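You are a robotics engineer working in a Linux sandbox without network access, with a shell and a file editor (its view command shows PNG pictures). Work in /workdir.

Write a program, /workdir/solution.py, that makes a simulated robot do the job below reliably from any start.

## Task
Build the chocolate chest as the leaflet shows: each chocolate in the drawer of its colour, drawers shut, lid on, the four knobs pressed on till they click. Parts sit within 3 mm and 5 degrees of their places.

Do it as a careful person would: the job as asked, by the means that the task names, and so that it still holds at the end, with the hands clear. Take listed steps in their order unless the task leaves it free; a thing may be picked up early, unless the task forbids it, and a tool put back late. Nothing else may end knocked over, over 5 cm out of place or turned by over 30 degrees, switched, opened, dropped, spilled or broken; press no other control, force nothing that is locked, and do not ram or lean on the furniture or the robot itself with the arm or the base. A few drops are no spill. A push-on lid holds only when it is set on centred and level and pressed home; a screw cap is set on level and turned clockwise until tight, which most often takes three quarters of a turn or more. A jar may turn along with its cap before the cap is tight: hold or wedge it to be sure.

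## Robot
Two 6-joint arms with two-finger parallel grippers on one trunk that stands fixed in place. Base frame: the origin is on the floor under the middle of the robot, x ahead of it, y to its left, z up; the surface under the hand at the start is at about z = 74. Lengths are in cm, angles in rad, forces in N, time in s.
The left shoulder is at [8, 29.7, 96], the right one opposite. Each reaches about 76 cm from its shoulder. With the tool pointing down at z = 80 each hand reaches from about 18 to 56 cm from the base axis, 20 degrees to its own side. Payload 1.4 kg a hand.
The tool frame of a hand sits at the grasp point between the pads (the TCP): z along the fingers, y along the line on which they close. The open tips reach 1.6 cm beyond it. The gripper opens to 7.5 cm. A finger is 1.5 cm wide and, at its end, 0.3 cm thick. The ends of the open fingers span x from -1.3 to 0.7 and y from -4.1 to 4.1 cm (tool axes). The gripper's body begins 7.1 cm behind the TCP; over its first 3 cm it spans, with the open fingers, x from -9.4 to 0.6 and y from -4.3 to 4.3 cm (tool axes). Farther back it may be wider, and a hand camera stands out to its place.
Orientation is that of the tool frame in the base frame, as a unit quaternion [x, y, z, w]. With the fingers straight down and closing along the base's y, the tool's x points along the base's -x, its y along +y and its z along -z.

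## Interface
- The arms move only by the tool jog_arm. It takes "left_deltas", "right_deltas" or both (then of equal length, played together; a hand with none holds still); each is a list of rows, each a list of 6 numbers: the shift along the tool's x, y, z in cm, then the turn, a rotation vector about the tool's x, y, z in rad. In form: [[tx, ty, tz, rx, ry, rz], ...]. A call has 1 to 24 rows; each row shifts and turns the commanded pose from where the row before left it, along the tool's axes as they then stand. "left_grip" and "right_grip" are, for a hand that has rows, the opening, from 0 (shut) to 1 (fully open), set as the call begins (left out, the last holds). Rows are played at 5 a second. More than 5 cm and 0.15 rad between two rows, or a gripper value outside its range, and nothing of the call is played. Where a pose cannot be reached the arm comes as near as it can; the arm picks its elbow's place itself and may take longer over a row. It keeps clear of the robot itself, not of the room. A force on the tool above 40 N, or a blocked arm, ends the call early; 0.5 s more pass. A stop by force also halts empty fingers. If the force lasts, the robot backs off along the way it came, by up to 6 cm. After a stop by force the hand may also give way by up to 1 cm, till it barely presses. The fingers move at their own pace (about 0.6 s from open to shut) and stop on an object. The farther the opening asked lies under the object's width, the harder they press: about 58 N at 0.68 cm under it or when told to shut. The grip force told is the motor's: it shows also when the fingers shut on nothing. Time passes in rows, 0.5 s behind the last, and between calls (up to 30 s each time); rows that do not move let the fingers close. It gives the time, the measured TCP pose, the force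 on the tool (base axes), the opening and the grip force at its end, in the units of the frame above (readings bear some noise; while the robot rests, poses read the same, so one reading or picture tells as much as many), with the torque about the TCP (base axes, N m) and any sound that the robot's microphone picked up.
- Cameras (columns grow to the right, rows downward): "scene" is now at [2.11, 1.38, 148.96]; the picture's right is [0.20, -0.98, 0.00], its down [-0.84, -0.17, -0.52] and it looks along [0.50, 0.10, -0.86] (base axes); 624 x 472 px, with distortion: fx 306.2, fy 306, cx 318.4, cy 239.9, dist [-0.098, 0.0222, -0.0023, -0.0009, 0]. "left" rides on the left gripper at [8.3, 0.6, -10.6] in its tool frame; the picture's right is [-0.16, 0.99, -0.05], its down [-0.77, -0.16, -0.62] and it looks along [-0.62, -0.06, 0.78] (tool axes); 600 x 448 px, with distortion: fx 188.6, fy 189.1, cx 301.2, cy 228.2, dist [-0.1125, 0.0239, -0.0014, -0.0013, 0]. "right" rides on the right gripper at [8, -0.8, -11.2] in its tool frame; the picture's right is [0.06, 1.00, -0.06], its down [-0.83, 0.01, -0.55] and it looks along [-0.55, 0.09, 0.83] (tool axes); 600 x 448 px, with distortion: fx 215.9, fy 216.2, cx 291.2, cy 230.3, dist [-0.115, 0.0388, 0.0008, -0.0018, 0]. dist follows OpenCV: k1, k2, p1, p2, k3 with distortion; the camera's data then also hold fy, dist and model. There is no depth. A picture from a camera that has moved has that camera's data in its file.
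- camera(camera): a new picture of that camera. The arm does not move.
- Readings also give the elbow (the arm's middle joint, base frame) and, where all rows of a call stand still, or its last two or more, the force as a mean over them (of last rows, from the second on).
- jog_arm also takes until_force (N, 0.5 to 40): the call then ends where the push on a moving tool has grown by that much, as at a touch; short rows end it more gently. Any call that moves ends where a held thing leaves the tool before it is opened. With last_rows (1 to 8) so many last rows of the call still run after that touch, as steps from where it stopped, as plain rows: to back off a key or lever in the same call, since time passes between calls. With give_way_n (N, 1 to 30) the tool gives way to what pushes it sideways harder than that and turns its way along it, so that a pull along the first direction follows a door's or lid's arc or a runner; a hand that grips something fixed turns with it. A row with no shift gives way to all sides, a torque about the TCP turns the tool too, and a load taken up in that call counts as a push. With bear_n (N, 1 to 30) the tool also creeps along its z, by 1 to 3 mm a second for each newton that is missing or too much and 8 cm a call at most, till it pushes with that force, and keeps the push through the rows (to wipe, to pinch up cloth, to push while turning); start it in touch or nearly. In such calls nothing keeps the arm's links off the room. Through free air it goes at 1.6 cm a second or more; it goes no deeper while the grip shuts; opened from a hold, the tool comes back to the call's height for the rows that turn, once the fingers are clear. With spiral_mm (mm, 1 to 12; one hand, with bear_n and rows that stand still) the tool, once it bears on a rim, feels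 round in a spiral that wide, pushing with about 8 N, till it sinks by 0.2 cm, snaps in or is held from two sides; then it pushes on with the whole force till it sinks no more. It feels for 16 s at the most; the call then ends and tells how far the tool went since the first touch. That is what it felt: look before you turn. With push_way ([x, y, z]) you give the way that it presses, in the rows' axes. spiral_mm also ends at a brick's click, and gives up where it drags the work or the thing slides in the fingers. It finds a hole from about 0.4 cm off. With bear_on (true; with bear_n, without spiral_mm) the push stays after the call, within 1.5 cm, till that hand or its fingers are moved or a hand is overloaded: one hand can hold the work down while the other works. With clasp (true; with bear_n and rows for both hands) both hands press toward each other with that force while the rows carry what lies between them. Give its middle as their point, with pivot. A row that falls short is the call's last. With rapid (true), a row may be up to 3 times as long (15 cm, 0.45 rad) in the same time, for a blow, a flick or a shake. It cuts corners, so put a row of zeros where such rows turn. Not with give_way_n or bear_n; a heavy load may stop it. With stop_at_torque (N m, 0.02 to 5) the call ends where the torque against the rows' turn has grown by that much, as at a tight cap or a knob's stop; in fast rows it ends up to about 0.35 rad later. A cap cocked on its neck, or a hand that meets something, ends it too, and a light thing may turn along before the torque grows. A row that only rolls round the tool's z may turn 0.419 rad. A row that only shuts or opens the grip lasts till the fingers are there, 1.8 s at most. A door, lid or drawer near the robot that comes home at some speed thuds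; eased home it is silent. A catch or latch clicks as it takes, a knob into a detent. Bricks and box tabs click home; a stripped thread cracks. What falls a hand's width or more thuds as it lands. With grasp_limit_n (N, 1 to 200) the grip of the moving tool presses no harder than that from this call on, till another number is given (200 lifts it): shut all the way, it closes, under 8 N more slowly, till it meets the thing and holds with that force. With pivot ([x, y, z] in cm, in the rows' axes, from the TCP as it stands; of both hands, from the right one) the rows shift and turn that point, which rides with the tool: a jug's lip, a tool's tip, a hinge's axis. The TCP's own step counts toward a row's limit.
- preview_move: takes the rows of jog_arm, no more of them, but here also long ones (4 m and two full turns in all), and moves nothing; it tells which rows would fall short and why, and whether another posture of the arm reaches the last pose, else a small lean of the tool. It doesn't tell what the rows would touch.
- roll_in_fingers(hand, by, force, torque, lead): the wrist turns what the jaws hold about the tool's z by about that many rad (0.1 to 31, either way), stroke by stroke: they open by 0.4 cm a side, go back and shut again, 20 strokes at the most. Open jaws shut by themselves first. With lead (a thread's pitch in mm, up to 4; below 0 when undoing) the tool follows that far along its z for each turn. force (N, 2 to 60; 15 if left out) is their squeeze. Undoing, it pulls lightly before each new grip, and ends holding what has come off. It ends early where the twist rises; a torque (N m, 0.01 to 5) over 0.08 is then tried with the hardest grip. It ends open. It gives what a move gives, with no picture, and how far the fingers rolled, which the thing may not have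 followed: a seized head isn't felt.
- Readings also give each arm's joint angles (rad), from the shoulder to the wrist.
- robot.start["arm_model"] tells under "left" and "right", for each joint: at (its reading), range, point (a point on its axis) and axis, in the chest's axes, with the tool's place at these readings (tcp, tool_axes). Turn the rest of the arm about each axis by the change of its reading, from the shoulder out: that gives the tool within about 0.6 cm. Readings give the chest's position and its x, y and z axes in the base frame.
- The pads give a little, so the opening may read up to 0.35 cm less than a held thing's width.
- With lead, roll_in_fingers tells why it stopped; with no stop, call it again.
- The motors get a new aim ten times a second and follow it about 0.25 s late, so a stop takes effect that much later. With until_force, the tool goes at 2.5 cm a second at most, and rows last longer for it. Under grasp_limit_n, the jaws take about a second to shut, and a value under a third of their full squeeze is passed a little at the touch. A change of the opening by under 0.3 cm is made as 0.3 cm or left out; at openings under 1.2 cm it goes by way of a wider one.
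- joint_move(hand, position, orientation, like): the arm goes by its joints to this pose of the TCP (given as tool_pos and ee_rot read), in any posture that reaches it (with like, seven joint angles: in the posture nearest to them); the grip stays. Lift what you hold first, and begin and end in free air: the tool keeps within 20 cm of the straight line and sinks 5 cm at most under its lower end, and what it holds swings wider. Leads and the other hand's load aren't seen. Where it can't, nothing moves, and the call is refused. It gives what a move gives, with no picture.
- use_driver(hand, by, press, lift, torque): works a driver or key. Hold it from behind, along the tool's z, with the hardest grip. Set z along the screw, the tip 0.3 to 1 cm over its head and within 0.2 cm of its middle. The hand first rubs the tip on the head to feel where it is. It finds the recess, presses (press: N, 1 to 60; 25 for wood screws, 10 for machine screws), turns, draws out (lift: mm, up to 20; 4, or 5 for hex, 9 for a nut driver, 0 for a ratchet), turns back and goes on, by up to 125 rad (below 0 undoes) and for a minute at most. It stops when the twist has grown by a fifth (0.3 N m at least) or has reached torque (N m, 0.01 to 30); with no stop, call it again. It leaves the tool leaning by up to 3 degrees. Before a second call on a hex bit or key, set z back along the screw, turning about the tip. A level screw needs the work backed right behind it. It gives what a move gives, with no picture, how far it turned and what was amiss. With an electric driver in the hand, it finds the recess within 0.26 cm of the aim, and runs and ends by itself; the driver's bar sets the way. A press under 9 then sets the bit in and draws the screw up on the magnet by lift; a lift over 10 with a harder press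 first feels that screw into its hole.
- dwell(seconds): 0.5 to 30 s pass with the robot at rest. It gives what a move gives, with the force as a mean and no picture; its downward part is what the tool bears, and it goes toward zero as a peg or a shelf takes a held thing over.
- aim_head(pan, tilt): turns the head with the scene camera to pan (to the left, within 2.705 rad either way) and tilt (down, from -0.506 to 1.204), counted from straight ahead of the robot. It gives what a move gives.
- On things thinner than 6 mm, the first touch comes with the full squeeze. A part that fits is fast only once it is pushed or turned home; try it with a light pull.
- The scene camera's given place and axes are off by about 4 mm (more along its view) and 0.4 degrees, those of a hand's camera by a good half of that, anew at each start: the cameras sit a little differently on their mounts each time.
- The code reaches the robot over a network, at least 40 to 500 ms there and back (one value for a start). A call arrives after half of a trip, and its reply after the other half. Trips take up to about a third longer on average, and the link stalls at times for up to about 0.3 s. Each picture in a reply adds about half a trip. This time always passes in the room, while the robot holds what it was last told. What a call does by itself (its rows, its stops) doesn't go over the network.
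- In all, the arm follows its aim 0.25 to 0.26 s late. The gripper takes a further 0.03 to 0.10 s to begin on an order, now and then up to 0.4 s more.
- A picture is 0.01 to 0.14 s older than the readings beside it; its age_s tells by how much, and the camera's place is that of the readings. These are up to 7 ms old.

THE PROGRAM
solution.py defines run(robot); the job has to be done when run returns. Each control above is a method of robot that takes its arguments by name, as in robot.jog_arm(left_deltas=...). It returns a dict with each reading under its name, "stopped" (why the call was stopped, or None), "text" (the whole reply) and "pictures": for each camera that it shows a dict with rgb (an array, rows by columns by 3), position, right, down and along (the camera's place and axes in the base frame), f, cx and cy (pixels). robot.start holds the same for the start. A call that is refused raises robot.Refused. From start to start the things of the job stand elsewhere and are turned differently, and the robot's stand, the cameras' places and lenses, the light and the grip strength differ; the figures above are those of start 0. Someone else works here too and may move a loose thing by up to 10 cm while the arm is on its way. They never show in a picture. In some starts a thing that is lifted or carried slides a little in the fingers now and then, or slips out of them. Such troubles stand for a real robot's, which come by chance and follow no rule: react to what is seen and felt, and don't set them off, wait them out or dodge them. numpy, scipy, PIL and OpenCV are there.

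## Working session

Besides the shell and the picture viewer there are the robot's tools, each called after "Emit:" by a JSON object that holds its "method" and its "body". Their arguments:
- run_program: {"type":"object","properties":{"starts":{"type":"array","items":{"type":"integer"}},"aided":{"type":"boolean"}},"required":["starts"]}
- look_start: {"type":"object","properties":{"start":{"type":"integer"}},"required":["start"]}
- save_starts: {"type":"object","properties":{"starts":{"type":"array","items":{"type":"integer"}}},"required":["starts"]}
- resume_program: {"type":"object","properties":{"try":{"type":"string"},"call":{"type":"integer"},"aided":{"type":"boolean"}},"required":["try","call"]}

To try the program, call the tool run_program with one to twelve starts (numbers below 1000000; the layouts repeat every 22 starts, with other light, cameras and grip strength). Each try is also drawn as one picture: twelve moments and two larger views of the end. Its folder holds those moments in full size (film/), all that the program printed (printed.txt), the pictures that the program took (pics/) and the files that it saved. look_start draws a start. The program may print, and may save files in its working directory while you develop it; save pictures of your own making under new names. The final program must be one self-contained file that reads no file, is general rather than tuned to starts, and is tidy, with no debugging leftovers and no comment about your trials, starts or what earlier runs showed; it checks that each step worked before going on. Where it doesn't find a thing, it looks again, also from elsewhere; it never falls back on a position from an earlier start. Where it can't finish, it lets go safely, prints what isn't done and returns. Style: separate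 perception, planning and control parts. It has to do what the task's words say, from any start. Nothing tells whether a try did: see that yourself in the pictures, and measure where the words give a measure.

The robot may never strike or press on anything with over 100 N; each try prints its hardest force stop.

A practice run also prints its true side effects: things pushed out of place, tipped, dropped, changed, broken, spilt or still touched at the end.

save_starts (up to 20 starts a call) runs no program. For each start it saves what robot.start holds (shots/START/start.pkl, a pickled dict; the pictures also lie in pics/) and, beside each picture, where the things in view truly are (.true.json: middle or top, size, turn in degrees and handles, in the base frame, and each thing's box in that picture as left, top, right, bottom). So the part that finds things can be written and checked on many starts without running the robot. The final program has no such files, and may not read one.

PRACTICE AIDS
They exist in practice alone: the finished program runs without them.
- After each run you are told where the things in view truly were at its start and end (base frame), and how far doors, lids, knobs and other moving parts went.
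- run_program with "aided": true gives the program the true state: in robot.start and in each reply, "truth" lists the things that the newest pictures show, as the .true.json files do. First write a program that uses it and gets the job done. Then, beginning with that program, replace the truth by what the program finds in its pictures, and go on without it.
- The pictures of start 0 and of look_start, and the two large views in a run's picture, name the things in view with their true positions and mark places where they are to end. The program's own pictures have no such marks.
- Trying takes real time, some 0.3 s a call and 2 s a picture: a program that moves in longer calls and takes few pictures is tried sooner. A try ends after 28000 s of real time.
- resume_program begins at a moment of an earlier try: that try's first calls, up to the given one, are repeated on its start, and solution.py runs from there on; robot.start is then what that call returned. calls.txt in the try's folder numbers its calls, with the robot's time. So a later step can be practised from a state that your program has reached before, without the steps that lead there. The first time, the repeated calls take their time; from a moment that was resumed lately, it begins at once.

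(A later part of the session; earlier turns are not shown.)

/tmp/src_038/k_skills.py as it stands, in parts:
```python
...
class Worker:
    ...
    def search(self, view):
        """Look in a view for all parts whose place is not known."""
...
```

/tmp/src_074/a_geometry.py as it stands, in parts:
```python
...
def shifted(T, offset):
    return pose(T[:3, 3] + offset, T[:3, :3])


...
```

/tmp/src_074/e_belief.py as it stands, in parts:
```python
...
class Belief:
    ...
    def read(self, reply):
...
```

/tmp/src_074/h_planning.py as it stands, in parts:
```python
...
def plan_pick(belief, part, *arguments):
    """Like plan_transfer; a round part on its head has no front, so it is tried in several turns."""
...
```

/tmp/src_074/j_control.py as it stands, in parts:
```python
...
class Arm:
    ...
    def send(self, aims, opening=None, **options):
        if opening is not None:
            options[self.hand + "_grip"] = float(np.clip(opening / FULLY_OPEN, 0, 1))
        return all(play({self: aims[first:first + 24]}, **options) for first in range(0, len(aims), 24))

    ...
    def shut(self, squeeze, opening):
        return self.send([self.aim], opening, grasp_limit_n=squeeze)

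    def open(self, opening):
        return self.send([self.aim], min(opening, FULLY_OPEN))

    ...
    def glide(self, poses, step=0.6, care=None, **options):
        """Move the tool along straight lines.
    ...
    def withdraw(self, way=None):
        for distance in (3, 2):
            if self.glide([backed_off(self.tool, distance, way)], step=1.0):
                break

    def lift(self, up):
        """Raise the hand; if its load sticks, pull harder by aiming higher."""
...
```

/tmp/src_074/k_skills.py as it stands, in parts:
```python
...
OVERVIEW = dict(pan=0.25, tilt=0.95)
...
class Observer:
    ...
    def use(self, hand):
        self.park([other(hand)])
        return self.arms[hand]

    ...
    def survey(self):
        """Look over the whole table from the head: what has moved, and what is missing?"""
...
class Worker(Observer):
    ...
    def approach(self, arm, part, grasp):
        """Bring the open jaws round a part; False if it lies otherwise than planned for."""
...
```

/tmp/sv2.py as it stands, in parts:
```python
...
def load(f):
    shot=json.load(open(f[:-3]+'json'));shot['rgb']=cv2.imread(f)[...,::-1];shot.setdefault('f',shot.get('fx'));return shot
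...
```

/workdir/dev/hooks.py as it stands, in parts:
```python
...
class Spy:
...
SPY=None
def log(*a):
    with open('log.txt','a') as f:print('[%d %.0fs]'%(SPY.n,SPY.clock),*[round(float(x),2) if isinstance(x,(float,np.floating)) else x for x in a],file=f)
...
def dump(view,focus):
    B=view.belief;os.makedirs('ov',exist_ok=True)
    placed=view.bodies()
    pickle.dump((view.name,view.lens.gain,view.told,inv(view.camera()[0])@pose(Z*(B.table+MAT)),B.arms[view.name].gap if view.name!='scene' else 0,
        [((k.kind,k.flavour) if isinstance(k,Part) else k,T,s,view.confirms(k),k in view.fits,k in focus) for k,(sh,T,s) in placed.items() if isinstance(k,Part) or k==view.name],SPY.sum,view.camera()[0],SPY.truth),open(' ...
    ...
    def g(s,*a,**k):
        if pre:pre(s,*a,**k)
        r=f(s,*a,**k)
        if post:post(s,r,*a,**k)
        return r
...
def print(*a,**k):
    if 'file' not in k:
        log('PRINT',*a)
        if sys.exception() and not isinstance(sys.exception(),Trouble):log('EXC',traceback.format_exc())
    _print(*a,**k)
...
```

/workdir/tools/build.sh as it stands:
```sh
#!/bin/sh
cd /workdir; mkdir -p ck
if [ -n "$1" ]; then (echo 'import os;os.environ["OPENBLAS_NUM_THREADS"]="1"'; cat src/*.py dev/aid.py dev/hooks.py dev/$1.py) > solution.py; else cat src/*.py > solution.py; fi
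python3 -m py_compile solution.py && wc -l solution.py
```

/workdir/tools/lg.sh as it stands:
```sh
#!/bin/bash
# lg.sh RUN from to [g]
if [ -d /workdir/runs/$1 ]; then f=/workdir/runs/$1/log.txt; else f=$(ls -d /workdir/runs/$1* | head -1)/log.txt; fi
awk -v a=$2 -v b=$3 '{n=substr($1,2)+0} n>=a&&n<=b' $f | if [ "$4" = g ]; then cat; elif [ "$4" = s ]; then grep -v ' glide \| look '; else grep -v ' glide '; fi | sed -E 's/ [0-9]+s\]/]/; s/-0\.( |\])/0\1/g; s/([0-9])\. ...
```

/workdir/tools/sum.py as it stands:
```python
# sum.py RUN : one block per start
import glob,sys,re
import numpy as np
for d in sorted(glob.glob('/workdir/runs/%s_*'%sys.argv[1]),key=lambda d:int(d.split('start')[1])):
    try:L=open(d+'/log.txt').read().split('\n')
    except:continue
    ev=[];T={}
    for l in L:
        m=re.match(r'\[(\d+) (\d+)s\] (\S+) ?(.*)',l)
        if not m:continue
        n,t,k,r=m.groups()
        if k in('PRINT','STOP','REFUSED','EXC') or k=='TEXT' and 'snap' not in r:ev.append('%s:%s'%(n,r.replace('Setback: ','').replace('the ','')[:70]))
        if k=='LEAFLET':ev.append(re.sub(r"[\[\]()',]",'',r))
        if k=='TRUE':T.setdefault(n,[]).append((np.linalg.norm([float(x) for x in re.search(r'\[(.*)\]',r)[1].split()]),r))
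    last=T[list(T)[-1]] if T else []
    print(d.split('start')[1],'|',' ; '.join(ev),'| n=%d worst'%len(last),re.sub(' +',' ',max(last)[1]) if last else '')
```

```bash
cd /workdir && python3 tools/sum.py 075 | sed -E 's/[0-9]+:stopped[^;]*; //g' | cut -c1-260; grep -n "green choc" runs/075_start1026/log.txt | grep -v " look " | cut -c1-170; cat runs/075_start1026/printed.txt | tail -5; ls runs/075_start1026 | head
```

```text
1025 | bgpr 0.58 gbpr 0.3 ; commanded pose is  ; 571:red chocolate has slipped out. ; 760:lid does not go in. ; 1048:DONE | n=13 worst shelf [-0.9 1.4 0.8] 0
1026 | gprb 0.64 pgrb 0.34 ; 988:DONE | n=13 worst purple chocolate [2. 0.8 0.8] 0
1027 | gprb 0.88 pgrb 0.42 ; 106:fingers have missed divider. ; 120:fingers have missed divider. ; 813:lid does not go in. ; 1196:DONE | n=13 worst shelf [1. 0.3 1.1] 0
1028 | bgpr 0.72 gbpr 0.34 ; 297:blue drawer does not go in. ; commanded pose is  ; 302:blue drawer has slipped out. ; 322:heard: thud ; 477:blue drawer does not go in. ; 1289:DONE | n=13 worst knob [ 2. -0. 0.6] 90
1029 | gbpr 0.71 bgpr 0.37 ; 302:green drawer does not go in. ; commanded pose is  ; 436:blue chocolate has slipped out. ; 1026:DONE | n=12 worst purple drawer [-1.1 -0.2 1.7] 90
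1030 | bgpr 0.58 bgrp 0.3 ; 585:purple drawer has not stayed in its seat. ; 1177:DONE | n=13 worst green chocolate [-1.7 -0.7 -0.3] 0
1031 | rgbp 0.63 grbp 0.36 ; commanded pose is  ; 267:red drawer has slipped out. ; commanded pose is ; 676:purple chocolate has slipped out. ; commanded pose is  ; 734:purple chocolate has slipped out. ; commanded pose is  ; 819:blue chocolate has slipped out
1032 | grbp 0.33 rgbp 0.2 ; 989:DONE | n=13 worst red chocolate [ 1.6 1.8 -0.4] 0
16:[45 81s] PICK green chocolate right round [0.  0.  1.6] 42 0 at [46.8 -2.4  0. ] 1 up [0. 0. 1.]
24:[56 100s] SETDOWN green chocolate [30. 16.] 30 [0. 0. 1.]
245:[353 543s] PICK green chocolate left round [0.  0.  1.6] 10 0 at [30. 16.  0.] 29 up [-0. -0.  1.]
258:[372 572s] STEER green chocolate [-0.07  3.4 ] True [0.  0.7 1. ] [0.  0.7 1. ] F [-0.  1.  0.]
261:[374 574s] STEER green chocolate [-0.07  1.2 ] True [ 0.7  0.5 -0.7] [ 0.7  0.5 -0.7] F [ 1. -1.  0.]
266:[378 577s] STEER green chocolate [-0.07  0.45] True [-0.2 -0.2 -0.6] [-0.2 -0.2 -0.6] F [ 1. -1. -0.]
269:[380 579s] STEER green chocolate [0.  0.2] True [0.  0.9 0.1] [0.  0.9 0.1] F [-0.  0.  0.]
274:[386 586s] INSERTED green chocolate [ 0.1 -2.  -0.9  0.4 -0.3 69.9]
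275:[386 586s] TRUE green chocolate [-0.8 -2.2  0.8] 0
758:[988 1497s] TRUE green chocolate [-0.6 -2.   0.8] 0
DONE
cpu 94 calls 990
calls.txt
film
film.png
log.txt
ov
pics
printed.txt
solution.py
```

```bash
cd /workdir && tools/lg.sh 075_start1026 45 63 g | cut -c1-190; echo; tools/lg.sh 075_start1026 353 387 g | cut -c1-170; grep -n "grasp_limit" runs/075_start1026/calls.txt | head -3 | cut -c1-250
```

```text
[45] SURVEY missing [] wall [0.21 -0.98 0 61.94] off []
[45] PICK green choc right round [0 0 1.6] 42 0 at [46.8 -2.4 0] 1 up [0 0 1]
[49] look r [-1.2 0 -1.7 -0.1 0.1 -0.1] 7 | green choc 1 1.00 1.00 1.00 [-0.3 -0.2 0 0 0 -0.2]
[51] look r [0 0.5 0.2 -0.1 0.1 -0.1] 7 | green choc 1 0.97 1.00 1.00 [0 0 0 0 0 -0.2]
[52] glide r True left [3.3 -0.7 0 -0.4 0.6 0.1] aim-q [0 13 -9 -10 8 0] way [0 1 -1 -1 1 0] dq [1 -3 -3 -5 -12 -2] q2 0.44
[53] glide r nudge left [-0.2 0.2 0.4 -0.6 -0.2 0.5] aim-q [1 1 -1 4 -1 6] way [0 0 0 1 0 1] dq [2 -2 -2 7 -14 5] q2 0.44
[54] gap 2.55 of 2.58 2.9
[55] glide r True left [0.9 -0.1 0.2 0 -0.1 -0.3] aim-q [1 -17 1 -2 1 5] way [0 -1 0 1 0 1] dq [-2 1 -4 5 0 -5] q2 0.44
[56] look r [0 0.5 0.4 -0.2 0.1 0] 7 | green choc 1 0.87 1.00 0.98 [0.3 0.1 -0.1 -0.6 1 -0.1]
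[56] SETDOWN green choc [30 16] 30 [0 0 1]
[61] look r [-1.4 -0.2 -1 0 0.1 -0.2] 6 | green choc 1 0.83 1.00 0.98 [0.3 0.1 -0.1 -0.2 0.3 -0.1]
[62] glide r True left [0 0 0.4 0 0.5 0.2] aim-q [4 13 -2 -5 1 1] way [1 1 0 -1 0 0] dq [-2 -4 11 -16 -2 3] q2 0.29
[63] glide r True left [-0.1 -0.1 -0.1 0.1 0.6 0.2] aim-q [0 14 -1 -7 3 1] way [0 1 0 -1 0 0] dq [-3 -2 11 -20 0 4] q2 0.29

[353] SURVEY missing [] wall [0.21 -0.98 0 61.94] off []
[353] PICK green choc left round [0 0 1.6] 10 0 at [30 16 0] 29 up [0 0 1]
[356] look l [-0.1 0.1 0.3 -0.1 0.1 -0.1] 5 | green choc 1 0.99 1.00 1.00 [0.1 0 0 0 0 0]
[358] look l [0 0 0.1 -0.1 0 0] 6 | green choc 1 0.96 1.00 1.00 [0 0 0 0 0 0]
[359] glide l True left [-3.8 0.4 -0.2 0.3 0.2 -0.3] aim-q [-4 13 -2 -5 1 1] way [-1 1 0 -1 0 0] dq [-3 -9 20 -14 6 0] q2 0.71
[360] glide l nudge left [-0.1 0.4 0.5 0.3 0.7 -0.6] aim-q [-3 -1 -7 -2 -1 6] way [0 0 -1 0 0 1] dq [-5 -11 14 -16 6 -5] q2 0.71
[361] gap 2.42 of 2.59 19.7
[362] glide l True left [1.5 0.1 1 0 0.4 0.3] aim-q [-2 -15 -7 7 0 -2] way [0 -1 -1 1 0 -1] dq [1 -5 1 -3 0 6] q2 0.69
[363] look l [-0.2 0 0.2 -0.1 0 0] 6 | green choc 1 0.71 1.00 0.92 [0.7 -0.3 -0.2 0.5 -0.5 0.1]
[368] look l [0.5 0.3 0.1 0 0.1 0.2] 3 | carcass 1 0.95 0.89 0.72 [0 0 0 0 0 -0.1] | green choc 1 1.00 0.91 0.72 [0.2 0.1 -0.1 0 -0.3 0]
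[369] look l [0 0 0.1 0 0 0] 4 | green choc 1 0.72 0.91 0.72 [0.1 0.1 -0.2 -0.2 -0.2 0] | green drawer 1 0.80 0.65 0.08 [0 -0.1 0.1 0 0 -0.1] | carcass 1 0.93 0.89 0.70 [
[370] glide l True left [0.9 -1.9 4.8 0.8 -1 -0.3] aim-q [-1 10 -4 -7 -6 -7] way [0 1 0 -1 -1 -1] dq [-4 -12 3 -3 21 3] q2 -0.46
[371] glide l nudge left [0.6 0.4 -0.6 0 -0.8 -0.1] aim-q [-1 18 -7 6 7 1] way [0 1 0 0 1 0] dq [-4 2 -2 2 14 4] q2 -0.46
[372] look l [0.3 0.2 0.3 -0.1 0.1 0.1] 4 | green choc 1 0.74 0.69 0.43 [-0.1 0 0.3 0 0.2 0.1] | green drawer 1 0.87 0.60 0.03 [0 0 0 0 0 0] | carcass 1 0.97 0.87 0.73 [0
[372] STEER green choc [-0.07 3.4] True [0 0.7 1] [0 0.7 1] F [0 1 0]
[373] glide l True left [0.2 0.4 0.8 0.3 -0.9 -0.4] aim-q [-1 10 13 -13 -7 -2] way [0 1 1 -1 -1 0] dq [-4 -5 7 -4 19 0] q2 -0.43
[374] look l [0.1 0.3 0.4 0 0 0.1] 2 | green choc 0 0.00 0.00 0.00 [0 0 0 0 0 0] | green drawer 0 0.00 0.00 0.00 [0 0 0 0 0 0] | carcass 1 0.95 0.85 0.72 [0 0 0 0 0 0]
[374] STEER green choc [-0.07 1.2] True [0.7 0.5 -0.7] [0.7 0.5 -0.7] F [1 -1 0]
[375] glide l True left [-0.4 3 -0.9 -0.2 -0.7 -0.2] aim-q [0 16 0 0 6 0] way [0 1 0 -1 1 0] dq [-3 -5 14 -4 12 1] q2 -0.43
[376] look l [-0.1 -0.1 0 0 0 0] 2 | green choc 0 0.00 0.00 0.00 [0 0 0 0 0 0] | green drawer 0 0.00 0.00 0.00 [0 0 0 0 0 0] | carcass 1 0.95 0.81 0.72 [0 0 0 0 0 0]
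[377] glide l True left [0.5 -0.2 0.5 0.5 -0.7 -0.4] aim-q [-2 13 0 11 2 0] way [0 1 0 1 0 0] dq [-4 -7 12 -12 14 1] q2 -0.43
[378] look l [0.1 -0.1 0 0 0 0] 2 | green choc 0 0.00 0.00 0.00 [0 0 0 0 0 0] | green drawer 0 0.00 0.00 0.00 [0 0 0 0 0 0] | carcass 1 0.97 0.83 0.73 [0 0 0 0 0 0]
[378] STEER green choc [-0.07 0.45] True [-0.2 -0.2 -0.6] [-0.2 -0.2 -0.6] F [1 -1 0]
[379] glide l True left [0.6 0.7 0.2 0 -0.7 -0.2] aim-q [-1 -3 9 -8 0 -5] way [0 0 1 -1 0 -1] dq [-4 0 0 2 13 3] q2 -0.42
[380] look l [0.2 0.4 0.1 0 0 0.1] 2 | green choc 0 0.00 0.00 0.00 [0 0 0 0 0 0] | green drawer 0 0.00 0.00 0.00 [0 0 0 0 0 0] | carcass 1 0.95 0.79 0.72 [0 0 0 0 0 0]
[380] STEER green choc [0 0.2] True [0 0.9 0.1] [0 0.9 0.1] F [0 0 0]
[382] glide l True left [0.3 -1.8 -1.1 0.3 0.1 0.2] aim-q [-1 -15 -12 7 1 -6] way [0 -1 -1 1 0 -1] dq [2 6 -6 -4 0 5] q2 -0.45
[383] look l [0.2 -0.4 0.1 0 0 0.1] 3 | green choc 0 0.00 0.00 0.00 [0 0 0 0 0 0] | green drawer 1 0.77 0.61 0.07 [0 0 0 0 0 0] | carcass 1 0.95 0.88 0.76 [0 0 0 0 0 0]
[383] LOOKAT [43 -3 76]
[386] look l [0 0 0.5 -0.1 0 0] 6 | green choc 1 0.93 1.00 0.87 [-1.8 -0.8 -0.9 0.2 -0.5 0] | green drawer 1 0.94 0.80 0.78 [0 1.3 0 0 0 -0.3] | carcass 1 0.68 0.79 0.77 
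[386] INSERTED green choc [0.1 -2 -0.9 0.4 -0.3 69.9]
[386] TRUE green choc [-0.8 -2.2 0.8] 0
[387] CHECKPOINT 4
```

```bash
cd /workdir && cat > /tmp/gf.py <<'E'
import glob,re,sys
for f in sorted(glob.glob('runs/0[567]*/log.txt')):
    L=open(f).read().split('\n');out=[];cur=None
    for l in L:
        if ' PICK ' in l:
            m=re.search(r'PICK \w+ chocolate (\w+) \w+ \[[^\]]*\] (-?\d+)',l);cur=m and m.group(1)[0]+m.group(2)
        m=re.search(r' gap ([\d.]+) of ([\d.]+) ([\d.]+)',l)
        if m and cur:out.append('%s:%.2f/%s'%(cur,float(m.group(1))-float(m.group(2)),m.group(3)));cur=None
    if len(out)>3:print(f.split('/')[1][:3],f.split('start')[1][:4],*out)
E
python3 /tmp/gf.py | tail -22 | sed 's/-0\././g' | cut -c1-220
```

```text
067 1018 r20:.16/5.3 l42:.07/4.5 l10:.05/3.1 r30:.13/5.3 l10:.13/5.4 r10:.10/1.6 r10:.05/2.7
067 62/l r10:.01/1.6 r42:.07/3.0 l10:.07/5.2 l10:.02/1.5 r0:.18/4.9 r0:.04/2.5
069 404/ r42:.06/3.3 r42:.02/1.8 l42:.10/4.4 l0:.13/4.4 l0:.06/3.6 r42:.04/3.3 l0:.13/4.0 r10:.06/4.1
069 417/ r10:.05/3.4 r10:.02/2.0 l0:.02/2.0 r0:.13/18.2 l0:.13/3.9
071 1021 l0:.07/5.9 l10:.07/5.6 r10:.10/8.6 l42:.07/5.8 l0:.02/2.5
071 1033 r10:.04/4.5 l10:.05/3.2 r0:.03/2.7 l0:.04/3.6
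071 1035 r10:.06/2.4 l42:.06/4.5 l10:.09/5.1 l10:.05/2.0 l10:.03/1.1
071 1036 r10:.01/2.2 r10:.12/5.6 l42:.15/21.1 l10:.05/3.4 l0:.09/5.9 r42:.29/19.7 l0:.02/3.3
074 1019 l42:.01/1.2 r10:.02/2.5 r42:.07/5.0 l10:0.02/1.3 r54:.03/2.2 l10:.07/4.2 l10:.03/2.6
074 1020 r42:0.00/0.6 r10:0.03/1.3 l42:.09/5.3 l10:.09/4.7 l0:.15/18.2 l42:.12/4.3 l10:.12/4.6 r10:.01/2.1
074 1022 r42:.07/3.3 l0:.06/3.5 r52:.01/2.0 l10:.06/2.5 l10:.02/1.4 l10:.30/19.2 r42:.19/11.6 l0:.06/2.6 l0:.17/5.9
074 1023 r10:.07/3.9 r10:.02/2.4 r10:.07/2.7 r42:.17/4.6 l10:.01/1.0 l0:.03/1.6 l42:.17/4.5 l10:.17/4.6
074 1024 r42:.08/4.6 r10:.02/2.7 r42:.08/5.6 l10:.30/5.4 l0:.05/2.9 l42:.05/5.0 l10:.02/2.0
074 1035 r10:.06/2.5 l42:.10/6.2 l10:.10/5.4 r10:.11/4.6 l42:.14/5.2 l0:.09/2.6
075 1025 l10:.09/5.8 l10:.09/6.0 l30:.02/1.9 l0:.07/3.0 l0:.11/4.8 r42:.07/3.8 l10:.02/2.4
075 1026 r42:.03/2.9 r42:.07/4.2 r10:.07/5.6 r10:0.02/1.2 l10:.17/19.7 l0:.22/4.7 l30:.06/3.0 r10:0.00/1.2
075 1027 r10:.05/2.4 r42:.05/3.3 l10:.12/5.7 r10:.07/4.0 r10:.05/2.3
075 1028 r42:.14/12.5 r20:0.00/1.2 r10:.07/3.8 l10:.02/2.0 l0:.02/1.4 r10:.04/1.8
075 1029 r42:.01/1.7 l42:.25/21.4 l10:.19/4.6 l10:.14/1.9 l10:.03/4.1 l42:.14/5.0 l0:.09/2.5 l10:.03/3.7
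075 1030 r42:.19/5.4 r42:.15/12.9 l10:.08/4.3 l0:.08/4.8 l0:.19/18.0 l0:.04/3.4
075 1031 r42:0.01/1.4 l42:.09/5.4 l10:.08/5.1 l10:.07/4.4 r48:0.01/1.7 r42:.07/3.3 l0:.07/3.4 l0:.07/3.3 r42:.07/4.5 l0:.02/1.6 l0:.05/3.8
075 1032 l10:.02/3.3 l42:.09/6.0 r10:.01/1.2 l10:.09/4.7 l10:.12/3.4 l42:.01/0.8 l10:.04/3.6
```

```bash
cd /workdir && grep CHECKPOINT runs/075_start1026/log.txt | head -6 | tr '\n' ' '; cat > dev/x19.py <<'E'
def experiment(job,name):
    part=job.chocolates['green'];job.survey()
    hand,grasp,_=plan_pick(job.belief,part,['left'],lambda h,g:0 if g.pitch==10 else None,[],[])
    arm=job.use(hand);job.approach(arm,part,grasp);w=grasp.width*job.belief.scale
    for limit,d,n in ((1.5,0.06,8),(1.5,0.12,30),(1.5,0.18,16),(6,0.06,8),(6,0.12,12),(200,0.0,6),(200,0.06,8),(200,0.12,8),(1.5,3,30)):
        out=[]
        for i in range(n):
            t=SPY.clock;arm.shut(limit,max(w-d,0));r=SPY.last;t=SPY.clock-t
            f=r[hand+'_grasp_force'];g=arm.gap-w
            arm.send([arm.aim]);out.append((g,f,SPY.last[hand+'_grasp_force'],t))
            arm.open(w+1.2)
        o=np.array(out)
        print(limit,d,'gap %.2f..%.2f'%(o[:,0].min(),o[:,0].max()),'t %.1f'%o[:,3].mean(),'F',*np.sort(o[:,1])[[0,len(o)//4,len(o)//2,-3,-2,-1]],'later',*np.sort(o[:,2])[[0,len(o)//2,-2,-1]])
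    arm.withdraw()
E
tools/build.sh x19
```

```text
[41 73s] CHECKPOINT -1 [213 340s] CHECKPOINT 0 [268 418s] CHECKPOINT 1 [311 481s] CHECKPOINT 2 [349 535s] CHECKPOINT 3 [387 588s] CHECKPOINT 4 3360 solution.py
```

Emit:
{"method": "resume_program", "body": {"try": "075_start1026", "call": 349, "aided": true}}

```text
start 1026: the program ran to its end; ended at 1022 s after 394 calls; force stops 0; side effects: green sweet broken; picture: runs/076_start1026/film.png
truly, at the start (base frame, cm): chest carcass middle [54.8, 22.9, 77.7], turned 16.0 degrees; gold divider middle [44.8, 54.7, 75.7], turned 12.0 degrees; white shelf insert middle [24.2, 45.3, 75.2], turned -124.0 degrees; gold bow lid middle [58.7, -18.1, 74.9], turned -5.0 degrees; green paper drawer middle [51.5, 46.0, 75.0], turned -70.0 degrees; green foil chocolate middle [46.8, -2.6, 74.5], turned -80.0 degrees; purple paper drawer middle [53.1, 34.2, 75.0], turned -59.0 degrees; purple foil chocolate middle [40.1, -8.3, 74.5], turned -45.0 degrees; red paper drawer middle [37.6, 43.4, 75.0], turned -49.0 degrees; red foil chocolate middle [59.2, 12.5, 74.5], turned -108.0 degrees; blue paper drawer middle [37.3, 28.0, 75.0], turned -107.0 degrees; blue foil chocolate middle [36.9, 7.9, 74.5], turned 144.0 degrees; gold drawer knob middle [41.0, 17.3, 74.3], turned -147.0 degrees; gold drawer knob middle [42.7, 10.3, 74.3], turned 68.0 degrees; gold drawer knob middle [62.6, -1.5, 74.3], turned 152.0 degrees; gold drawer knob middle [64.2, 4.0, 74.3], turned -159.0 degrees
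truly, at the end (base frame, cm): chest carcass middle [41.1, -5.6, 77.7], turned -129.0 degrees; gold divider middle [41.2, -5.7, 75.9], turned -129.0 degrees; white shelf insert middle [24.2, 45.3, 75.2], turned -124.0 degrees; gold bow lid middle [58.7, -18.1, 74.9], turned -5.0 degrees; green paper drawer middle [42.9, -3.1, 75.8], turned -129.0 degrees; green foil chocolate middle [29.9, 15.9, 74.5], turned -57.0 degrees; purple paper drawer middle [39.0, -7.9, 75.8], turned -129.0 degrees; purple foil chocolate middle [39.2, -8.2, 75.6], turned -32.0 degrees; red paper drawer middle [37.6, 43.4, 75.0], turned -49.0 degrees; red foil chocolate middle [59.2, 12.5, 74.5], turned -108.0 degrees; blue paper drawer middle [37.3, 28.0, 75.0], turned -107.0 degrees; blue foil chocolate middle [25.9, 23.7, 74.5], turned 175.0 degrees; gold drawer knob middle [41.0, 17.3, 74.3], turned -147.0 degrees; gold drawer knob middle [42.7, 10.3, 74.3], turned 68.0 degrees; gold drawer knob middle [62.6, -1.5, 74.3], turned 152.0 degrees
1.5 0.06 gap -0.11..0.01 t 1.7 F 1.4 3.3 5.1 8.1 8.9 11.6 later 1.4 5.2 8.6 9.6
1.5 0.12 gap -0.34..-0.04 t 1.5 F 0.0 0.0 0.1 3.8 7.8 45.3 later 0.0 0.1 3.6 8.1
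1.5 0.18 gap -0.39..-0.10 t 1.6 F 0.0 0.0 0.1 0.1 0.1 0.2 later 0.0 0.1 0.1 0.2
6 0.06 gap -0.11..0.07 t 1.4 F 0.0 0.0 0.1 0.1 0.1 0.1 later 0.0 0.1 0.1 0.1
6 0.12 gap -0.26..0.01 t 1.7 F 0.0 0.1 0.1 0.1 0.1 0.2 later 0.0 0.0 0.1 0.2
200 0.0 gap 0.05..0.05 t 1.2 F 0.0 0.0 0.1 0.1 0.1 0.1 later 0.0 0.1 0.1 0.1
200 0.06 gap -0.05..-0.05 t 1.1 F 0.0 0.0 0.0 0.1 0.1 0.1 later 0.0 0.0 0.0 0.1
200 0.12 gap -0.15..-0.15 t 1.0 F 0.0 0.0 0.1 0.1 0.1 0.1 later 0.0 0.1 0.1 0.2
1.5 3 gap -0.59..-0.50 t 2.2 F 0.9 2.5 4.3 6.0 6.1 6.5 later 1.4 4.3 6.1 6.6
cpu 2 calls 743
```

```bash
cd /workdir && cat > dev/x19.py <<'E'
def experiment(job,name):
    job.survey()
    for part,hand,style in ((job.chocolates['green'],'left','round'),(job.chocolates['red'],'right','round'),(job.drawers['blue'],'left','sides')):
        hand,grasp,_=plan_pick(job.belief,part,[hand],lambda h,g:0 if g.style==style else None,[],[])
        arm=job.use(hand);job.approach(arm,part,grasp);w=grasp.width*job.belief.scale
        F=lambda:SPY.last[hand+'_grasp_force']
        out=[]
        for d in np.arange(-0.16,0.4,0.02):
            arm.open(w+0.5);arm.shut(200,w-d);out.append('%.2f:%.2f/%.1f'%(w-d,arm.gap,F()))
            if F()>6:break
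        print(part.name,hand,'w %.2f'%w,*out);out=[]
        for i in range(12):
            arm.open(w+(0.5 if i<6 else 1.5));arm.shut(200,w-d);out.append('%.2f/%.1f'%(arm.gap,F()))
        print(*out);SPY.dwell(seconds=20);print('later',SPY.last[hand+'_finger_gap'],F());out=[]
        for e in (0.2,0.1,0.0):
            arm.open(w+0.5);arm.shut(200,w-d+e);out.append('%.2f/%.1f'%(arm.gap,F()))
        arm.lift(Z);out.append('lifted %.2f/%.1f'%(arm.gap,F()));arm.glide([shifted(arm.tool,-Z*2.4)])
        print(*out);arm.open(w+1.2)
        arm.withdraw()
E
tools/build.sh x19
```

```text
3365 solution.py
```

Emit:
{"method": "resume_program", "body": {"try": "075_start1026", "call": 349, "aided": true}}

```text
start 1026: the program ran to its end; ended at 911 s after 240 calls; force stops 0; side effects: green sweet broken; red sweet broken; picture: runs/077_start1026/film.png
truly, at the start (base frame, cm): chest carcass middle [54.8, 22.9, 77.7], turned 16.0 degrees; gold divider middle [44.8, 54.7, 75.7], turned 12.0 degrees; white shelf insert middle [24.2, 45.3, 75.2], turned -124.0 degrees; gold bow lid middle [58.7, -18.1, 74.9], turned -5.0 degrees; green paper drawer middle [51.5, 46.0, 75.0], turned -70.0 degrees; green foil chocolate middle [46.8, -2.6, 74.5], turned -80.0 degrees; purple paper drawer middle [53.1, 34.2, 75.0], turned -59.0 degrees; purple foil chocolate middle [40.1, -8.3, 74.5], turned -45.0 degrees; red paper drawer middle [37.6, 43.4, 75.0], turned -49.0 degrees; red foil chocolate middle [59.2, 12.5, 74.5], turned -108.0 degrees; blue paper drawer middle [37.3, 28.0, 75.0], turned -107.0 degrees; blue foil chocolate middle [36.9, 7.9, 74.5], turned 144.0 degrees; gold drawer knob middle [41.0, 17.3, 74.3], turned -147.0 degrees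; gold drawer knob middle [42.7, 10.3, 74.3], turned 68.0 degrees; gold drawer knob middle [62.6, -1.5, 74.3], turned 152.0 degrees; gold drawer knob middle [64.2, 4.0, 74.3], turned -159.0 degrees
truly, at the end (base frame, cm): chest carcass middle [41.1, -5.6, 77.7], turned -129.0 degrees; gold divider middle [41.2, -5.7, 75.9], turned -129.0 degrees; white shelf insert middle [24.2, 45.3, 75.2], turned -124.0 degrees; gold bow lid middle [58.7, -18.1, 74.9], turned -5.0 degrees; green paper drawer middle [42.9, -3.1, 75.8], turned -129.0 degrees; green foil chocolate middle [30.0, 15.8, 74.5], turned -51.0 degrees; purple paper drawer middle [39.0, -7.9, 75.8], turned -129.0 degrees; purple foil chocolate middle [39.2, -8.2, 75.6], turned -32.0 degrees; red paper drawer middle [37.6, 43.4, 75.0], turned -49.0 degrees; red foil chocolate middle [59.3, 12.1, 74.5], turned -106.0 degrees; blue paper drawer middle [37.6, 28.0, 75.0], turned -107.0 degrees; blue foil chocolate middle [25.9, 23.7, 74.5], turned 175.0 degrees; gold drawer knob middle [41.0, 17.3, 74.3], turned -147.0 degrees; gold drawer knob middle [42.7, 10.3, 74.3], turned 68.0 degrees; gold drawer knob middle [62.6, -1.5, 74.3], turned 152.0 degrees; gold drawer knob middle [64.2, 4.0, 74.3], turned -159.0 degrees
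green chocolate left w 2.59 2.75:2.70/0.0 2.73:2.70/0.1 2.71:2.70/0.0 2.69:2.70/0.2 2.67:2.70/0.0 2.65:2.70/0.1 2.63:2.62/0.3 2.61:2.63/0.7 2.59:2.63/0.2 2.57:2.57/2.5 2.55:2.48/9.0
2.48/9.3 2.47/9.0 2.57/0.0 2.57/0.1 2.57/0.0 2.57/0.1 2.57/0.1 2.57/0.0 2.57/0.1 2.57/0.0 2.57/0.1 2.57/0.0
later 2.57 0.0
2.77/0.0 2.67/0.1 2.57/0.1 lifted 2.57/0.0
red chocolate right w 2.59 2.75:2.77/0.0 2.73:2.77/0.1 2.71:2.67/0.1 2.69:2.67/0.0 2.67:2.67/0.1 2.65:2.67/0.1 2.63:2.67/0.0 2.61:2.59/1.6 2.59:2.61/0.7 2.57:2.58/0.1 2.55:2.58/0.1 2.53:2.58/0.0 2.51:2.48/0.1 2.49:2.48/0.1 2.47:2.48/0.1 2.45:2.48/0.1 2.43:2.38/0.1 2.41:2.38/0.0 2.39:2.38/0.1 2.37:2.38/0.0 2.35:2.38/0.2 2.33:2.38/0.0 2.31:2.29/0.3 2.29:2.30/0.5 2.27:2.30/0.5 2.25:2.24/1.4 2.23:2.26/1.7 2.21:2.14/8.5
2.14/8.5 2.14/9.0 2.14/9.0 2.14/8.5 2.14/8.8 2.13/8.9 2.14/8.9 2.13/9.4 2.13/9.2 1.91/36.4 2.23/0.1 2.23/0.2
later 2.23 0.0
2.43/0.0 2.33/0.0 2.23/0.2 lifted 2.23/0.0
blue drawer left w 5.08 5.24:5.27/0.0 5.22:5.27/0.0 5.20:5.17/0.0 5.18:5.17/0.1 5.16:5.17/0.1 5.14:5.17/0.1 5.12:5.17/0.2 5.10:5.08/0.6 5.08:5.09/0.8 5.06:5.10/0.0 5.04:5.06/3.8 5.02:4.99/11.8
5.06/3.2 4.99/11.6 5.06/4.0 4.99/11.9 5.06/3.7 4.99/11.4 5.06/3.5 4.99/11.6 5.06/3.2 4.99/11.6 5.06/3.6 4.99/11.8
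later 4.99 11.3
5.19/0.0 5.09/0.2 5.06/3.6 lifted 5.06/3.7
cpu 2 calls 589
```

```bash
cd /workdir && cat > dev/x20.py <<'E'
def experiment(job,name):
    job.survey()
    part,hand,style=job.drawers['blue'],'left','sides'
    hand,grasp,_=plan_pick(job.belief,part,[hand],lambda h,g:0 if g.style==style else None,[],[])
    arm=job.use(hand);F=lambda:SPY.last[hand+'_grasp_force']
    for lim in (0,1,1.5,4,7):
        out=[]
        for g in (3.7,3.4,3.0,2.5,1.5):
            arm.shut(200,4.0);t=SPY.clock;arm.shut(lim or 200,g);out.append('%.2f/%.1fs'%(arm.gap,SPY.clock-t))
        print('air',lim,*out)
    job.approach(arm,part,grasp);w=grasp.width*job.belief.scale
    for lim,sp in ((1,1.2),(1.5,1.2),(3,1.2),(1,0.4),(1.5,0.4)):
        o=[]
        for i in range(50):
            arm.open(w+sp);t=SPY.clock;arm.shut(lim,0);o.append((F(),arm.gap-w,SPY.clock-t))
            if F()>9:arm.send([arm.aim]);print(' high %.1f %.2f %.1fs then %.1f'%(*o[-1],F()),end='')
        o=np.array(o);print('\n',lim,sp,'t %.1f..%.1f'%(o[:,2].min(),o[:,2].max()),*np.sort(o[:,0])[[0,12,25,37,-5,-4,-3,-2,-1]])
    arm.open(w+1.2);arm.withdraw()
E
tools/build.sh x20
```

```text
3364 solution.py
```

Emit:
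{"method": "resume_program", "body": {"try": "075_start1026", "call": 349, "aided": true}}

```text
start 1026: the program ran to its end; ended at 1374 s after 578 calls; force stops 0; side effects: none; picture: runs/078_start1026/film.png
truly, at the start (base frame, cm): chest carcass middle [54.8, 22.9, 77.7], turned 16.0 degrees; gold divider middle [44.8, 54.7, 75.7], turned 12.0 degrees; white shelf insert middle [24.2, 45.3, 75.2], turned -124.0 degrees; gold bow lid middle [58.7, -18.1, 74.9], turned -5.0 degrees; green paper drawer middle [51.5, 46.0, 75.0], turned -70.0 degrees; green foil chocolate middle [46.8, -2.6, 74.5], turned -80.0 degrees; purple paper drawer middle [53.1, 34.2, 75.0], turned -59.0 degrees; purple foil chocolate middle [40.1, -8.3, 74.5], turned -45.0 degrees; red paper drawer middle [37.6, 43.4, 75.0], turned -49.0 degrees; red foil chocolate middle [59.2, 12.5, 74.5], turned -108.0 degrees; blue paper drawer middle [37.3, 28.0, 75.0], turned -107.0 degrees; blue foil chocolate middle [36.9, 7.9, 74.5], turned 144.0 degrees; gold drawer knob middle [41.0, 17.3, 74.3], turned -147.0 degrees; gold drawer knob middle [42.7, 10.3, 74.3], turned 68.0 degrees; gold drawer knob middle [62.6, -1.5, 74.3], turned 152.0 degrees; gold drawer knob middle [64.2, 4.0, 74.3], turned -159.0 degrees
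truly, at the end (base frame, cm): chest carcass middle [41.1, -5.6, 77.7], turned -129.0 degrees; gold divider middle [41.2, -5.7, 75.9], turned -129.0 degrees; white shelf insert middle [24.2, 45.3, 75.2], turned -124.0 degrees; gold bow lid middle [58.7, -18.1, 74.9], turned -5.0 degrees; green paper drawer middle [42.9, -3.1, 75.8], turned -129.0 degrees; green foil chocolate middle [30.0, 15.8, 74.5], turned -51.0 degrees; purple paper drawer middle [39.0, -7.9, 75.8], turned -129.0 degrees; purple foil chocolate middle [39.2, -8.2, 75.6], turned -32.0 degrees; red paper drawer middle [37.6, 43.4, 75.0], turned -49.0 degrees; red foil chocolate middle [59.2, 12.5, 74.5], turned -108.0 degrees; blue paper drawer middle [37.4, 28.0, 75.0], turned -107.0 degrees; blue foil chocolate middle [25.9, 23.7, 74.5], turned 175.0 degrees; gold drawer knob middle [41.0, 17.3, 74.3], turned -147.0 degrees; gold drawer knob middle [42.7, 10.3, 74.3], turned 68.0 degrees; gold drawer knob middle [62.6, -1.5, 74.3], turned 152.0 degrees; gold drawer knob middle [64.2, 4.0, 74.3], turned -159.0 degrees
air 0 3.70/1.5s 3.40/1.1s 3.00/1.2s 2.50/1.1s 1.50/1.2s
air 1 3.70/1.4s 3.40/1.2s 2.80/1.3s 2.51/1.5s 1.31/2.5s
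air 1.5 3.68/1.4s 3.38/1.1s 3.08/1.3s 2.48/1.5s 1.29/2.1s
air 4 3.69/1.4s 3.42/0.9s 2.84/1.3s 2.57/1.5s 1.58/2.1s
air 7 3.68/1.0s 3.39/1.0s 2.99/1.3s 2.39/1.7s 1.59/2.3s
 high 15.5 -0.04 2.5s then 6.1
 1 1.2 t 1.5..2.5 0.2 1.4 2.3 4.9 6.0 6.0 6.1 6.4 15.5

 1.5 1.2 t 1.5..2.4 0.8 1.6 3.8 5.5 6.0 6.1 6.1 6.7 6.7
 high 21.3 -0.10 1.7s then 6.6
 3 1.2 t 1.5..2.5 1.5 2.6 6.0 7.1 7.6 7.6 7.6 7.7 21.3
 high 20.7 -0.10 1.1s then 5.9 high 20.5 -0.10 1.1s then 5.6 high 21.1 -0.10 1.3s then 5.4 high 21.3 -0.10 1.1s then 5.6 high 21.3 -0.10 1.1s then 5.4 high 20.4 -0.11 1.1s then 5.5 high 20.2 -0.10 1.1s then 5.8 high 20.7 -0.10 1.1s then 5.9
 1 0.4 t 1.1..1.9 1.2 2.5 5.7 6.1 20.7 20.7 21.1 21.3 21.3
 high 21.1 -0.10 1.1s then 5.8 high 20.7 -0.09 1.2s then 5.7 high 21.3 -0.09 1.1s then 5.8 high 20.6 -0.10 1.1s then 5.7 high 21.1 -0.10 1.1s then 6.4
 1.5 0.4 t 1.0..2.0 0.2 2.1 5.9 6.3 20.6 20.7 21.1 21.1 21.3
cpu 2 calls 927
```

```bash
cd /workdir && cat > dev/x20.py <<'E'
def experiment(job,name):
    job.survey()
    part,hand,style=job.drawers['blue'],'left','sides'
    hand,grasp,_=plan_pick(job.belief,part,[hand],lambda h,g:0 if g.style==style else None,[],[])
    arm=job.use(hand);F=lambda:SPY.last[hand+'_grasp_force']
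    job.approach(arm,part,grasp);w=grasp.width*job.belief.scale
    r=SPY.r.preview_move(left_deltas=[[0,0,0.01,0,0,0]]);print(list(r))
    t=SPY.r.aim_head(**OVERVIEW)['clock'];r=SPY.r.aim_head(**OVERVIEW);print('head',r['clock']-t,'left_grasp_force' in r)
    data=[]
    for sp in (0.82,0.95):
        for i in range(60):
            arm.shut(200,w+1.6);arm.shut(200,w+sp);t=SPY.clock;g0=arm.gap-w;n=1+i%3
            SPY.jog_arm(left_deltas=[[0,0,0.02*(-1)**i/n,0,0,0]]*n,left_grip=0,grasp_limit_n=1.5);o=[]
            for k in range(4):
                o.append((SPY.clock-t,SPY.last['left_finger_gap']-w,F()))
                if k<3:time.sleep(0.05*(i%4));SPY.dwell(seconds=0.5)
            data.append((sp,g0,o))
    pickle.dump(data,open('/tmp/grip.pkl','wb'));pickle.dump(data,open('grip.pkl','wb'))
    arm.open(w+1.2);arm.withdraw()
E
tools/build.sh x20
```

```text
3365 solution.py
```

Emit:
{"method": "resume_program", "body": {"try": "075_start1026", "call": 349, "aided": true}}

```text
start 1026: the program ran to its end; ended at 1515 s after 736 calls; force stops 0; side effects: none; picture: runs/079_start1026/film.png
truly, at the start (base frame, cm): chest carcass middle [54.8, 22.9, 77.7], turned 16.0 degrees; gold divider middle [44.8, 54.7, 75.7], turned 12.0 degrees; white shelf insert middle [24.2, 45.3, 75.2], turned -124.0 degrees; gold bow lid middle [58.7, -18.1, 74.9], turned -5.0 degrees; green paper drawer middle [51.5, 46.0, 75.0], turned -70.0 degrees; green foil chocolate middle [46.8, -2.6, 74.5], turned -80.0 degrees; purple paper drawer middle [53.1, 34.2, 75.0], turned -59.0 degrees; purple foil chocolate middle [40.1, -8.3, 74.5], turned -45.0 degrees; red paper drawer middle [37.6, 43.4, 75.0], turned -49.0 degrees; red foil chocolate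 middle [59.2, 12.5, 74.5], turned -108.0 degrees; blue paper drawer middle [37.3, 28.0, 75.0], turned -107.0 degrees; blue foil chocolate middle [36.9, 7.9, 74.5], turned 144.0 degrees; gold drawer knob middle [41.0, 17.3, 74.3], turned -147.0 degrees; gold drawer knob middle [42.7, 10.3, 74.3], turned 68.0 degrees; gold drawer knob middle [62.6, -1.5, 74.3], turned 152.0 degrees; gold drawer knob middle [64.2, 4.0, 74.3], turned -159.0 degrees
truly, at the end (base frame, cm): chest carcass middle [41.1, -5.6, 77.7], turned -129.0 degrees; gold divider middle [41.2, -5.7, 75.9], turned -129.0 degrees; white shelf insert middle [24.2, 45.3, 75.2], turned -124.0 degrees; gold bow lid middle [58.7, -18.1, 74.9], turned -5.0 degrees; green paper drawer middle [42.9, -3.1, 75.8], turned -129.0 degrees; green foil chocolate middle [30.0, 15.8, 74.5], turned -51.0 degrees; purple paper drawer middle [39.0, -7.9, 75.8], turned -129.0 degrees; purple foil chocolate middle [39.2, -8.2, 75.6], turned -32.0 degrees; red paper drawer middle [37.6, 43.4, 75.0], turned -49.0 degrees; red foil chocolate middle [59.2, 12.5, 74.5], turned -108.0 degrees; blue paper drawer middle [37.3, 28.1, 75.0], turned -107.0 degrees; blue foil chocolate middle [25.9, 23.7, 74.5], turned 175.0 degrees; gold drawer knob middle [41.0, 17.3, 74.3], turned -147.0 degrees; gold drawer knob middle [42.7, 10.3, 74.3], turned 68.0 degrees; gold drawer knob middle [62.6, -1.5, 74.3], turned 152.0 degrees; gold drawer knob middle [64.2, 4.0, 74.3], turned -159.0 degrees
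['stopped', 'text', 'every row is in reach', 'truth', 'pictures']
head 1.2000000000000455 True
cpu 2 calls 1082
```

```bash
cd /workdir && python3 -c "
import pickle
d=pickle.load(open('runs/079_start1026/grip.pkl','rb'))
for sp,g0,o in d[:14]+d[60:74]:print(sp,'%.2f'%g0,*['| %.1f %.2f %.1f'%x for x in o])
import numpy as np
for s in (0.82,0.95):print(s,np.sort([max(x[2] for x in o) for sp,g,o in d if sp==s])[::3])
"
```

```text
0.82 0.82 | 2.0 -0.04 5.9 | 3.2 -0.04 5.3 | 4.4 -0.04 6.2 | 5.6 -0.04 5.0
0.82 0.86 | 1.7 -0.01 1.9 | 3.0 -0.01 1.3 | 4.3 -0.01 2.2 | 5.5 -0.01 2.1
0.82 0.79 | 1.9 -0.03 3.7 | 3.3 -0.03 4.2 | 4.6 -0.03 4.1 | 5.8 -0.03 3.8
0.82 0.77 | 1.5 -0.04 5.1 | 2.9 -0.04 5.0 | 4.2 -0.04 5.4 | 5.6 -0.04 5.0
0.82 0.86 | 1.7 -0.00 1.9 | 3.0 -0.00 1.5 | 4.2 -0.00 1.9 | 5.4 -0.00 1.8
0.82 0.80 | 2.4 -0.04 6.4 | 3.7 -0.04 5.7 | 4.9 -0.04 5.6 | 6.1 -0.04 5.7
0.82 0.86 | 1.5 -0.04 5.4 | 2.8 -0.04 5.6 | 4.1 -0.04 5.8 | 5.4 -0.04 5.7
0.82 0.86 | 1.7 -0.00 2.0 | 3.0 -0.00 2.0 | 4.5 -0.00 1.8 | 6.0 -0.00 2.2
0.82 0.80 | 1.9 -0.02 3.8 | 3.2 -0.02 3.7 | 4.3 -0.02 3.5 | 5.5 -0.02 4.2
0.82 0.78 | 1.5 -0.04 4.7 | 2.8 -0.04 4.8 | 4.0 -0.04 5.2 | 5.2 -0.04 4.8
0.82 0.86 | 1.8 -0.00 1.9 | 3.1 -0.00 1.7 | 4.4 -0.00 1.8 | 5.7 -0.00 1.9
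0.82 0.80 | 2.4 -0.04 5.7 | 3.8 -0.04 5.8 | 5.2 -0.04 6.3 | 6.5 -0.04 5.6
0.82 0.86 | 1.4 -0.01 1.7 | 2.6 -0.01 2.7 | 3.8 -0.01 1.6 | 5.0 -0.01 2.0
0.82 0.79 | 1.7 -0.03 4.2 | 2.9 -0.03 4.4 | 4.4 -0.03 4.2 | 5.7 -0.03 4.8
0.95 0.96 | 2.4 -0.05 6.1 | 3.6 -0.05 5.8 | 4.8 -0.05 6.2 | 6.0 -0.05 5.9
0.95 0.95 | 2.4 -0.05 6.0 | 3.7 -0.05 5.9 | 4.9 -0.05 5.7 | 6.2 -0.05 6.0
0.95 0.95 | 2.4 -0.05 6.1 | 3.7 -0.05 5.7 | 4.9 -0.05 6.0 | 6.2 -0.05 6.1
0.95 0.95 | 2.3 -0.05 6.4 | 3.6 -0.05 6.1 | 5.0 -0.05 6.3 | 6.3 -0.05 6.3
0.95 0.95 | 1.7 -0.01 2.3 | 2.9 -0.01 2.8 | 4.1 -0.01 2.7 | 5.3 -0.01 1.9
0.95 0.99 | 2.6 -0.05 5.7 | 3.8 -0.05 5.5 | 5.0 -0.05 6.6 | 6.2 -0.05 5.5
0.95 0.95 | 1.5 -0.10 21.3 | 2.8 -0.05 6.2 | 4.0 -0.05 5.9 | 5.3 -0.05 6.2
0.95 0.95 | 1.8 -0.01 2.2 | 3.1 -0.01 2.0 | 4.4 -0.01 2.0 | 5.7 -0.01 2.6
0.95 0.99 | 2.4 -0.05 5.9 | 3.6 -0.05 5.9 | 4.9 -0.05 6.2 | 6.1 -0.05 5.6
0.95 0.95 | 1.5 -0.01 1.5 | 2.8 -0.01 2.1 | 4.0 -0.01 2.3 | 5.3 -0.01 1.9
0.95 0.99 | 2.2 -0.05 5.3 | 3.5 -0.05 5.9 | 4.8 -0.05 5.8 | 6.1 -0.05 5.7
0.95 0.95 | 2.4 -0.05 6.2 | 3.7 -0.05 6.0 | 5.0 -0.05 6.3 | 6.4 -0.05 6.6
0.95 0.95 | 1.5 -0.01 2.7 | 2.7 -0.01 2.1 | 3.9 -0.01 2.1 | 5.1 -0.01 2.4
0.95 0.99 | 2.1 -0.05 5.8 | 3.4 -0.05 6.2 | 4.7 -0.05 6.5 | 5.9 -0.05 6.2
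0.82 [1.1 1.8 1.9 2.1 2.2 2.3 4.2 4.4 4.5 4.7 4.8 5.2 5.4 5.7 5.8 5.9 6.  6.1
 6.3 6.4]
0.95 [ 2.2  2.2  2.3  2.5  2.6  2.8  6.   6.   6.1  6.2  6.2  6.2  6.3  6.3
  6.3  6.4  6.5  6.6  6.7 20.3]
```

```bash
cd /workdir && cat > /tmp/gs.py <<'E'
import glob,re,pickle,os
for f in sorted(glob.glob('runs/0[67]*/log.txt')):
    L=open(f).read().split('\n');cur=None
    for l in L:
        if ' PICK ' in l:
            m=re.search(r'PICK (\w+) chocolate (\w+) \w+ \[[^\]]*\] (-?\d+)',l);cur=m and m.group(1)+' '+m.group(2)[0]+m.group(3)
        m=re.search(r'^\[(\d+).* gap ([\d.]+) of ([\d.]+) ([\d.]+)',l)
        if m and cur:
            c=int(m.group(1));w=float(m.group(3));d=float(m.group(2))-w
            if float(m.group(4))>8 or d<-0.16:
                g=[]
                for k in range(c,c+22):
                    p=os.path.dirname(f)+'/ov/%03d.pkl'%k
                    if os.path.exists(p):g.append(pickle.load(open(p,'rb'))[4]-w)
                print(f.split('/')[1],c,cur,'%.2f'%w,'%.2f'%d,m.group(4),*['%.2f'%x for x in g if -1<x<0.2])
            cur=None
E
python3 /tmp/gs.py; sed -n 360,364p runs/075_start1026/calls.txt | cut -c1-200
```

```text
067_start1016 335 red r42 2.86 -0.30 18.9 -0.27 -0.27
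067_start1016 597 green l0 2.86 -0.20 5.2 -0.20 -0.20 -0.20 -0.20 -0.20 -0.20 -0.20 -0.20
067_start1017 51 blue r42 2.47 -0.12 21.5 -0.12 -0.12
067_start1017 295 blue l0 2.49 -0.17 3.3 -0.17 -0.17 -0.17 -0.17 -0.17 -0.17
067_start1018 76 blue r20 2.79 -0.16 5.3 -0.16 -0.16
067_start62 654 red r0 2.85 -0.18 4.9 -0.18 -0.18 -0.18 -0.18 -0.18 -0.18
069_start417 582 red r0 2.51 -0.13 18.2 -0.13 -0.13 -0.13 -0.13 -0.13 -0.13 -0.13
071_start1021 579 blue r10 2.49 -0.10 8.6 -0.10 -0.10 -0.10 -0.10 -0.10 -0.10 -0.10
071_start1036 346 blue l42 2.55 -0.15 21.1 -0.10 -0.10
071_start1036 626 purple r42 2.55 -0.29 19.7 -0.25 -0.25
074_start1020 460 green l0 2.53 -0.15 18.2 -0.12 -0.12 -0.12 -0.12 -0.12 -0.12 -0.12
074_start1022 673 blue l10 2.82 -0.30 19.2 -0.27 -0.27 -0.27 -0.27 -0.27 -0.26
074_start1022 885 red r42 2.82 -0.19 11.6 -0.23 -0.23
074_start1022 971 purple l0 2.82 -0.17 5.9 -0.17 -0.17 -0.17 -0.17 -0.17 -0.17 -0.17
074_start1023 384 blue r42 2.82 -0.17 4.6 -0.17 -0.17
074_start1023 659 purple l42 2.82 -0.17 4.5 -0.17 -0.17
074_start1023 679 purple l10 2.82 -0.17 4.6 -0.17 -0.17 -0.17 -0.17 -0.17 -0.17 -0.17 -0.17
074_start1024 340 green l10 2.50 -0.30 5.4 -0.30 -0.30 -0.30 -0.30 -0.30 -0.30 -0.26
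075_start1026 361 green l10 2.59 -0.17 19.7 -0.36 -0.36 -0.36 -0.36 -0.36 -0.36 -0.36 -0.36
075_start1026 591 blue l0 2.59 -0.22 4.7 -0.21 -0.21 -0.21 -0.21 -0.21 -0.21 -0.21
075_start1028 68 red r42 2.68 -0.14 12.5 -0.24 -0.24
075_start1029 410 blue l42 2.49 -0.25 21.4 -0.19 -0.19
075_start1029 434 blue l10 2.49 -0.19 4.6 -0.14
075_start1030 75 red r42 2.85 -0.19 5.4 -0.19 -0.19 -0.15
075_start1030 94 purple r42 2.85 -0.15 12.9 -0.15 -0.15 -0.08 -0.08
075_start1030 701 red l0 2.85 -0.19 18.0 -0.19 -0.19 -0.19 -0.19 -0.19 -0.19 -0.19
360 555.1 s jog_arm
361 557.5 s jog_arm
362 559.4 s jog_arm
363 559.6 s camera
364 560.8 s joint_move
```

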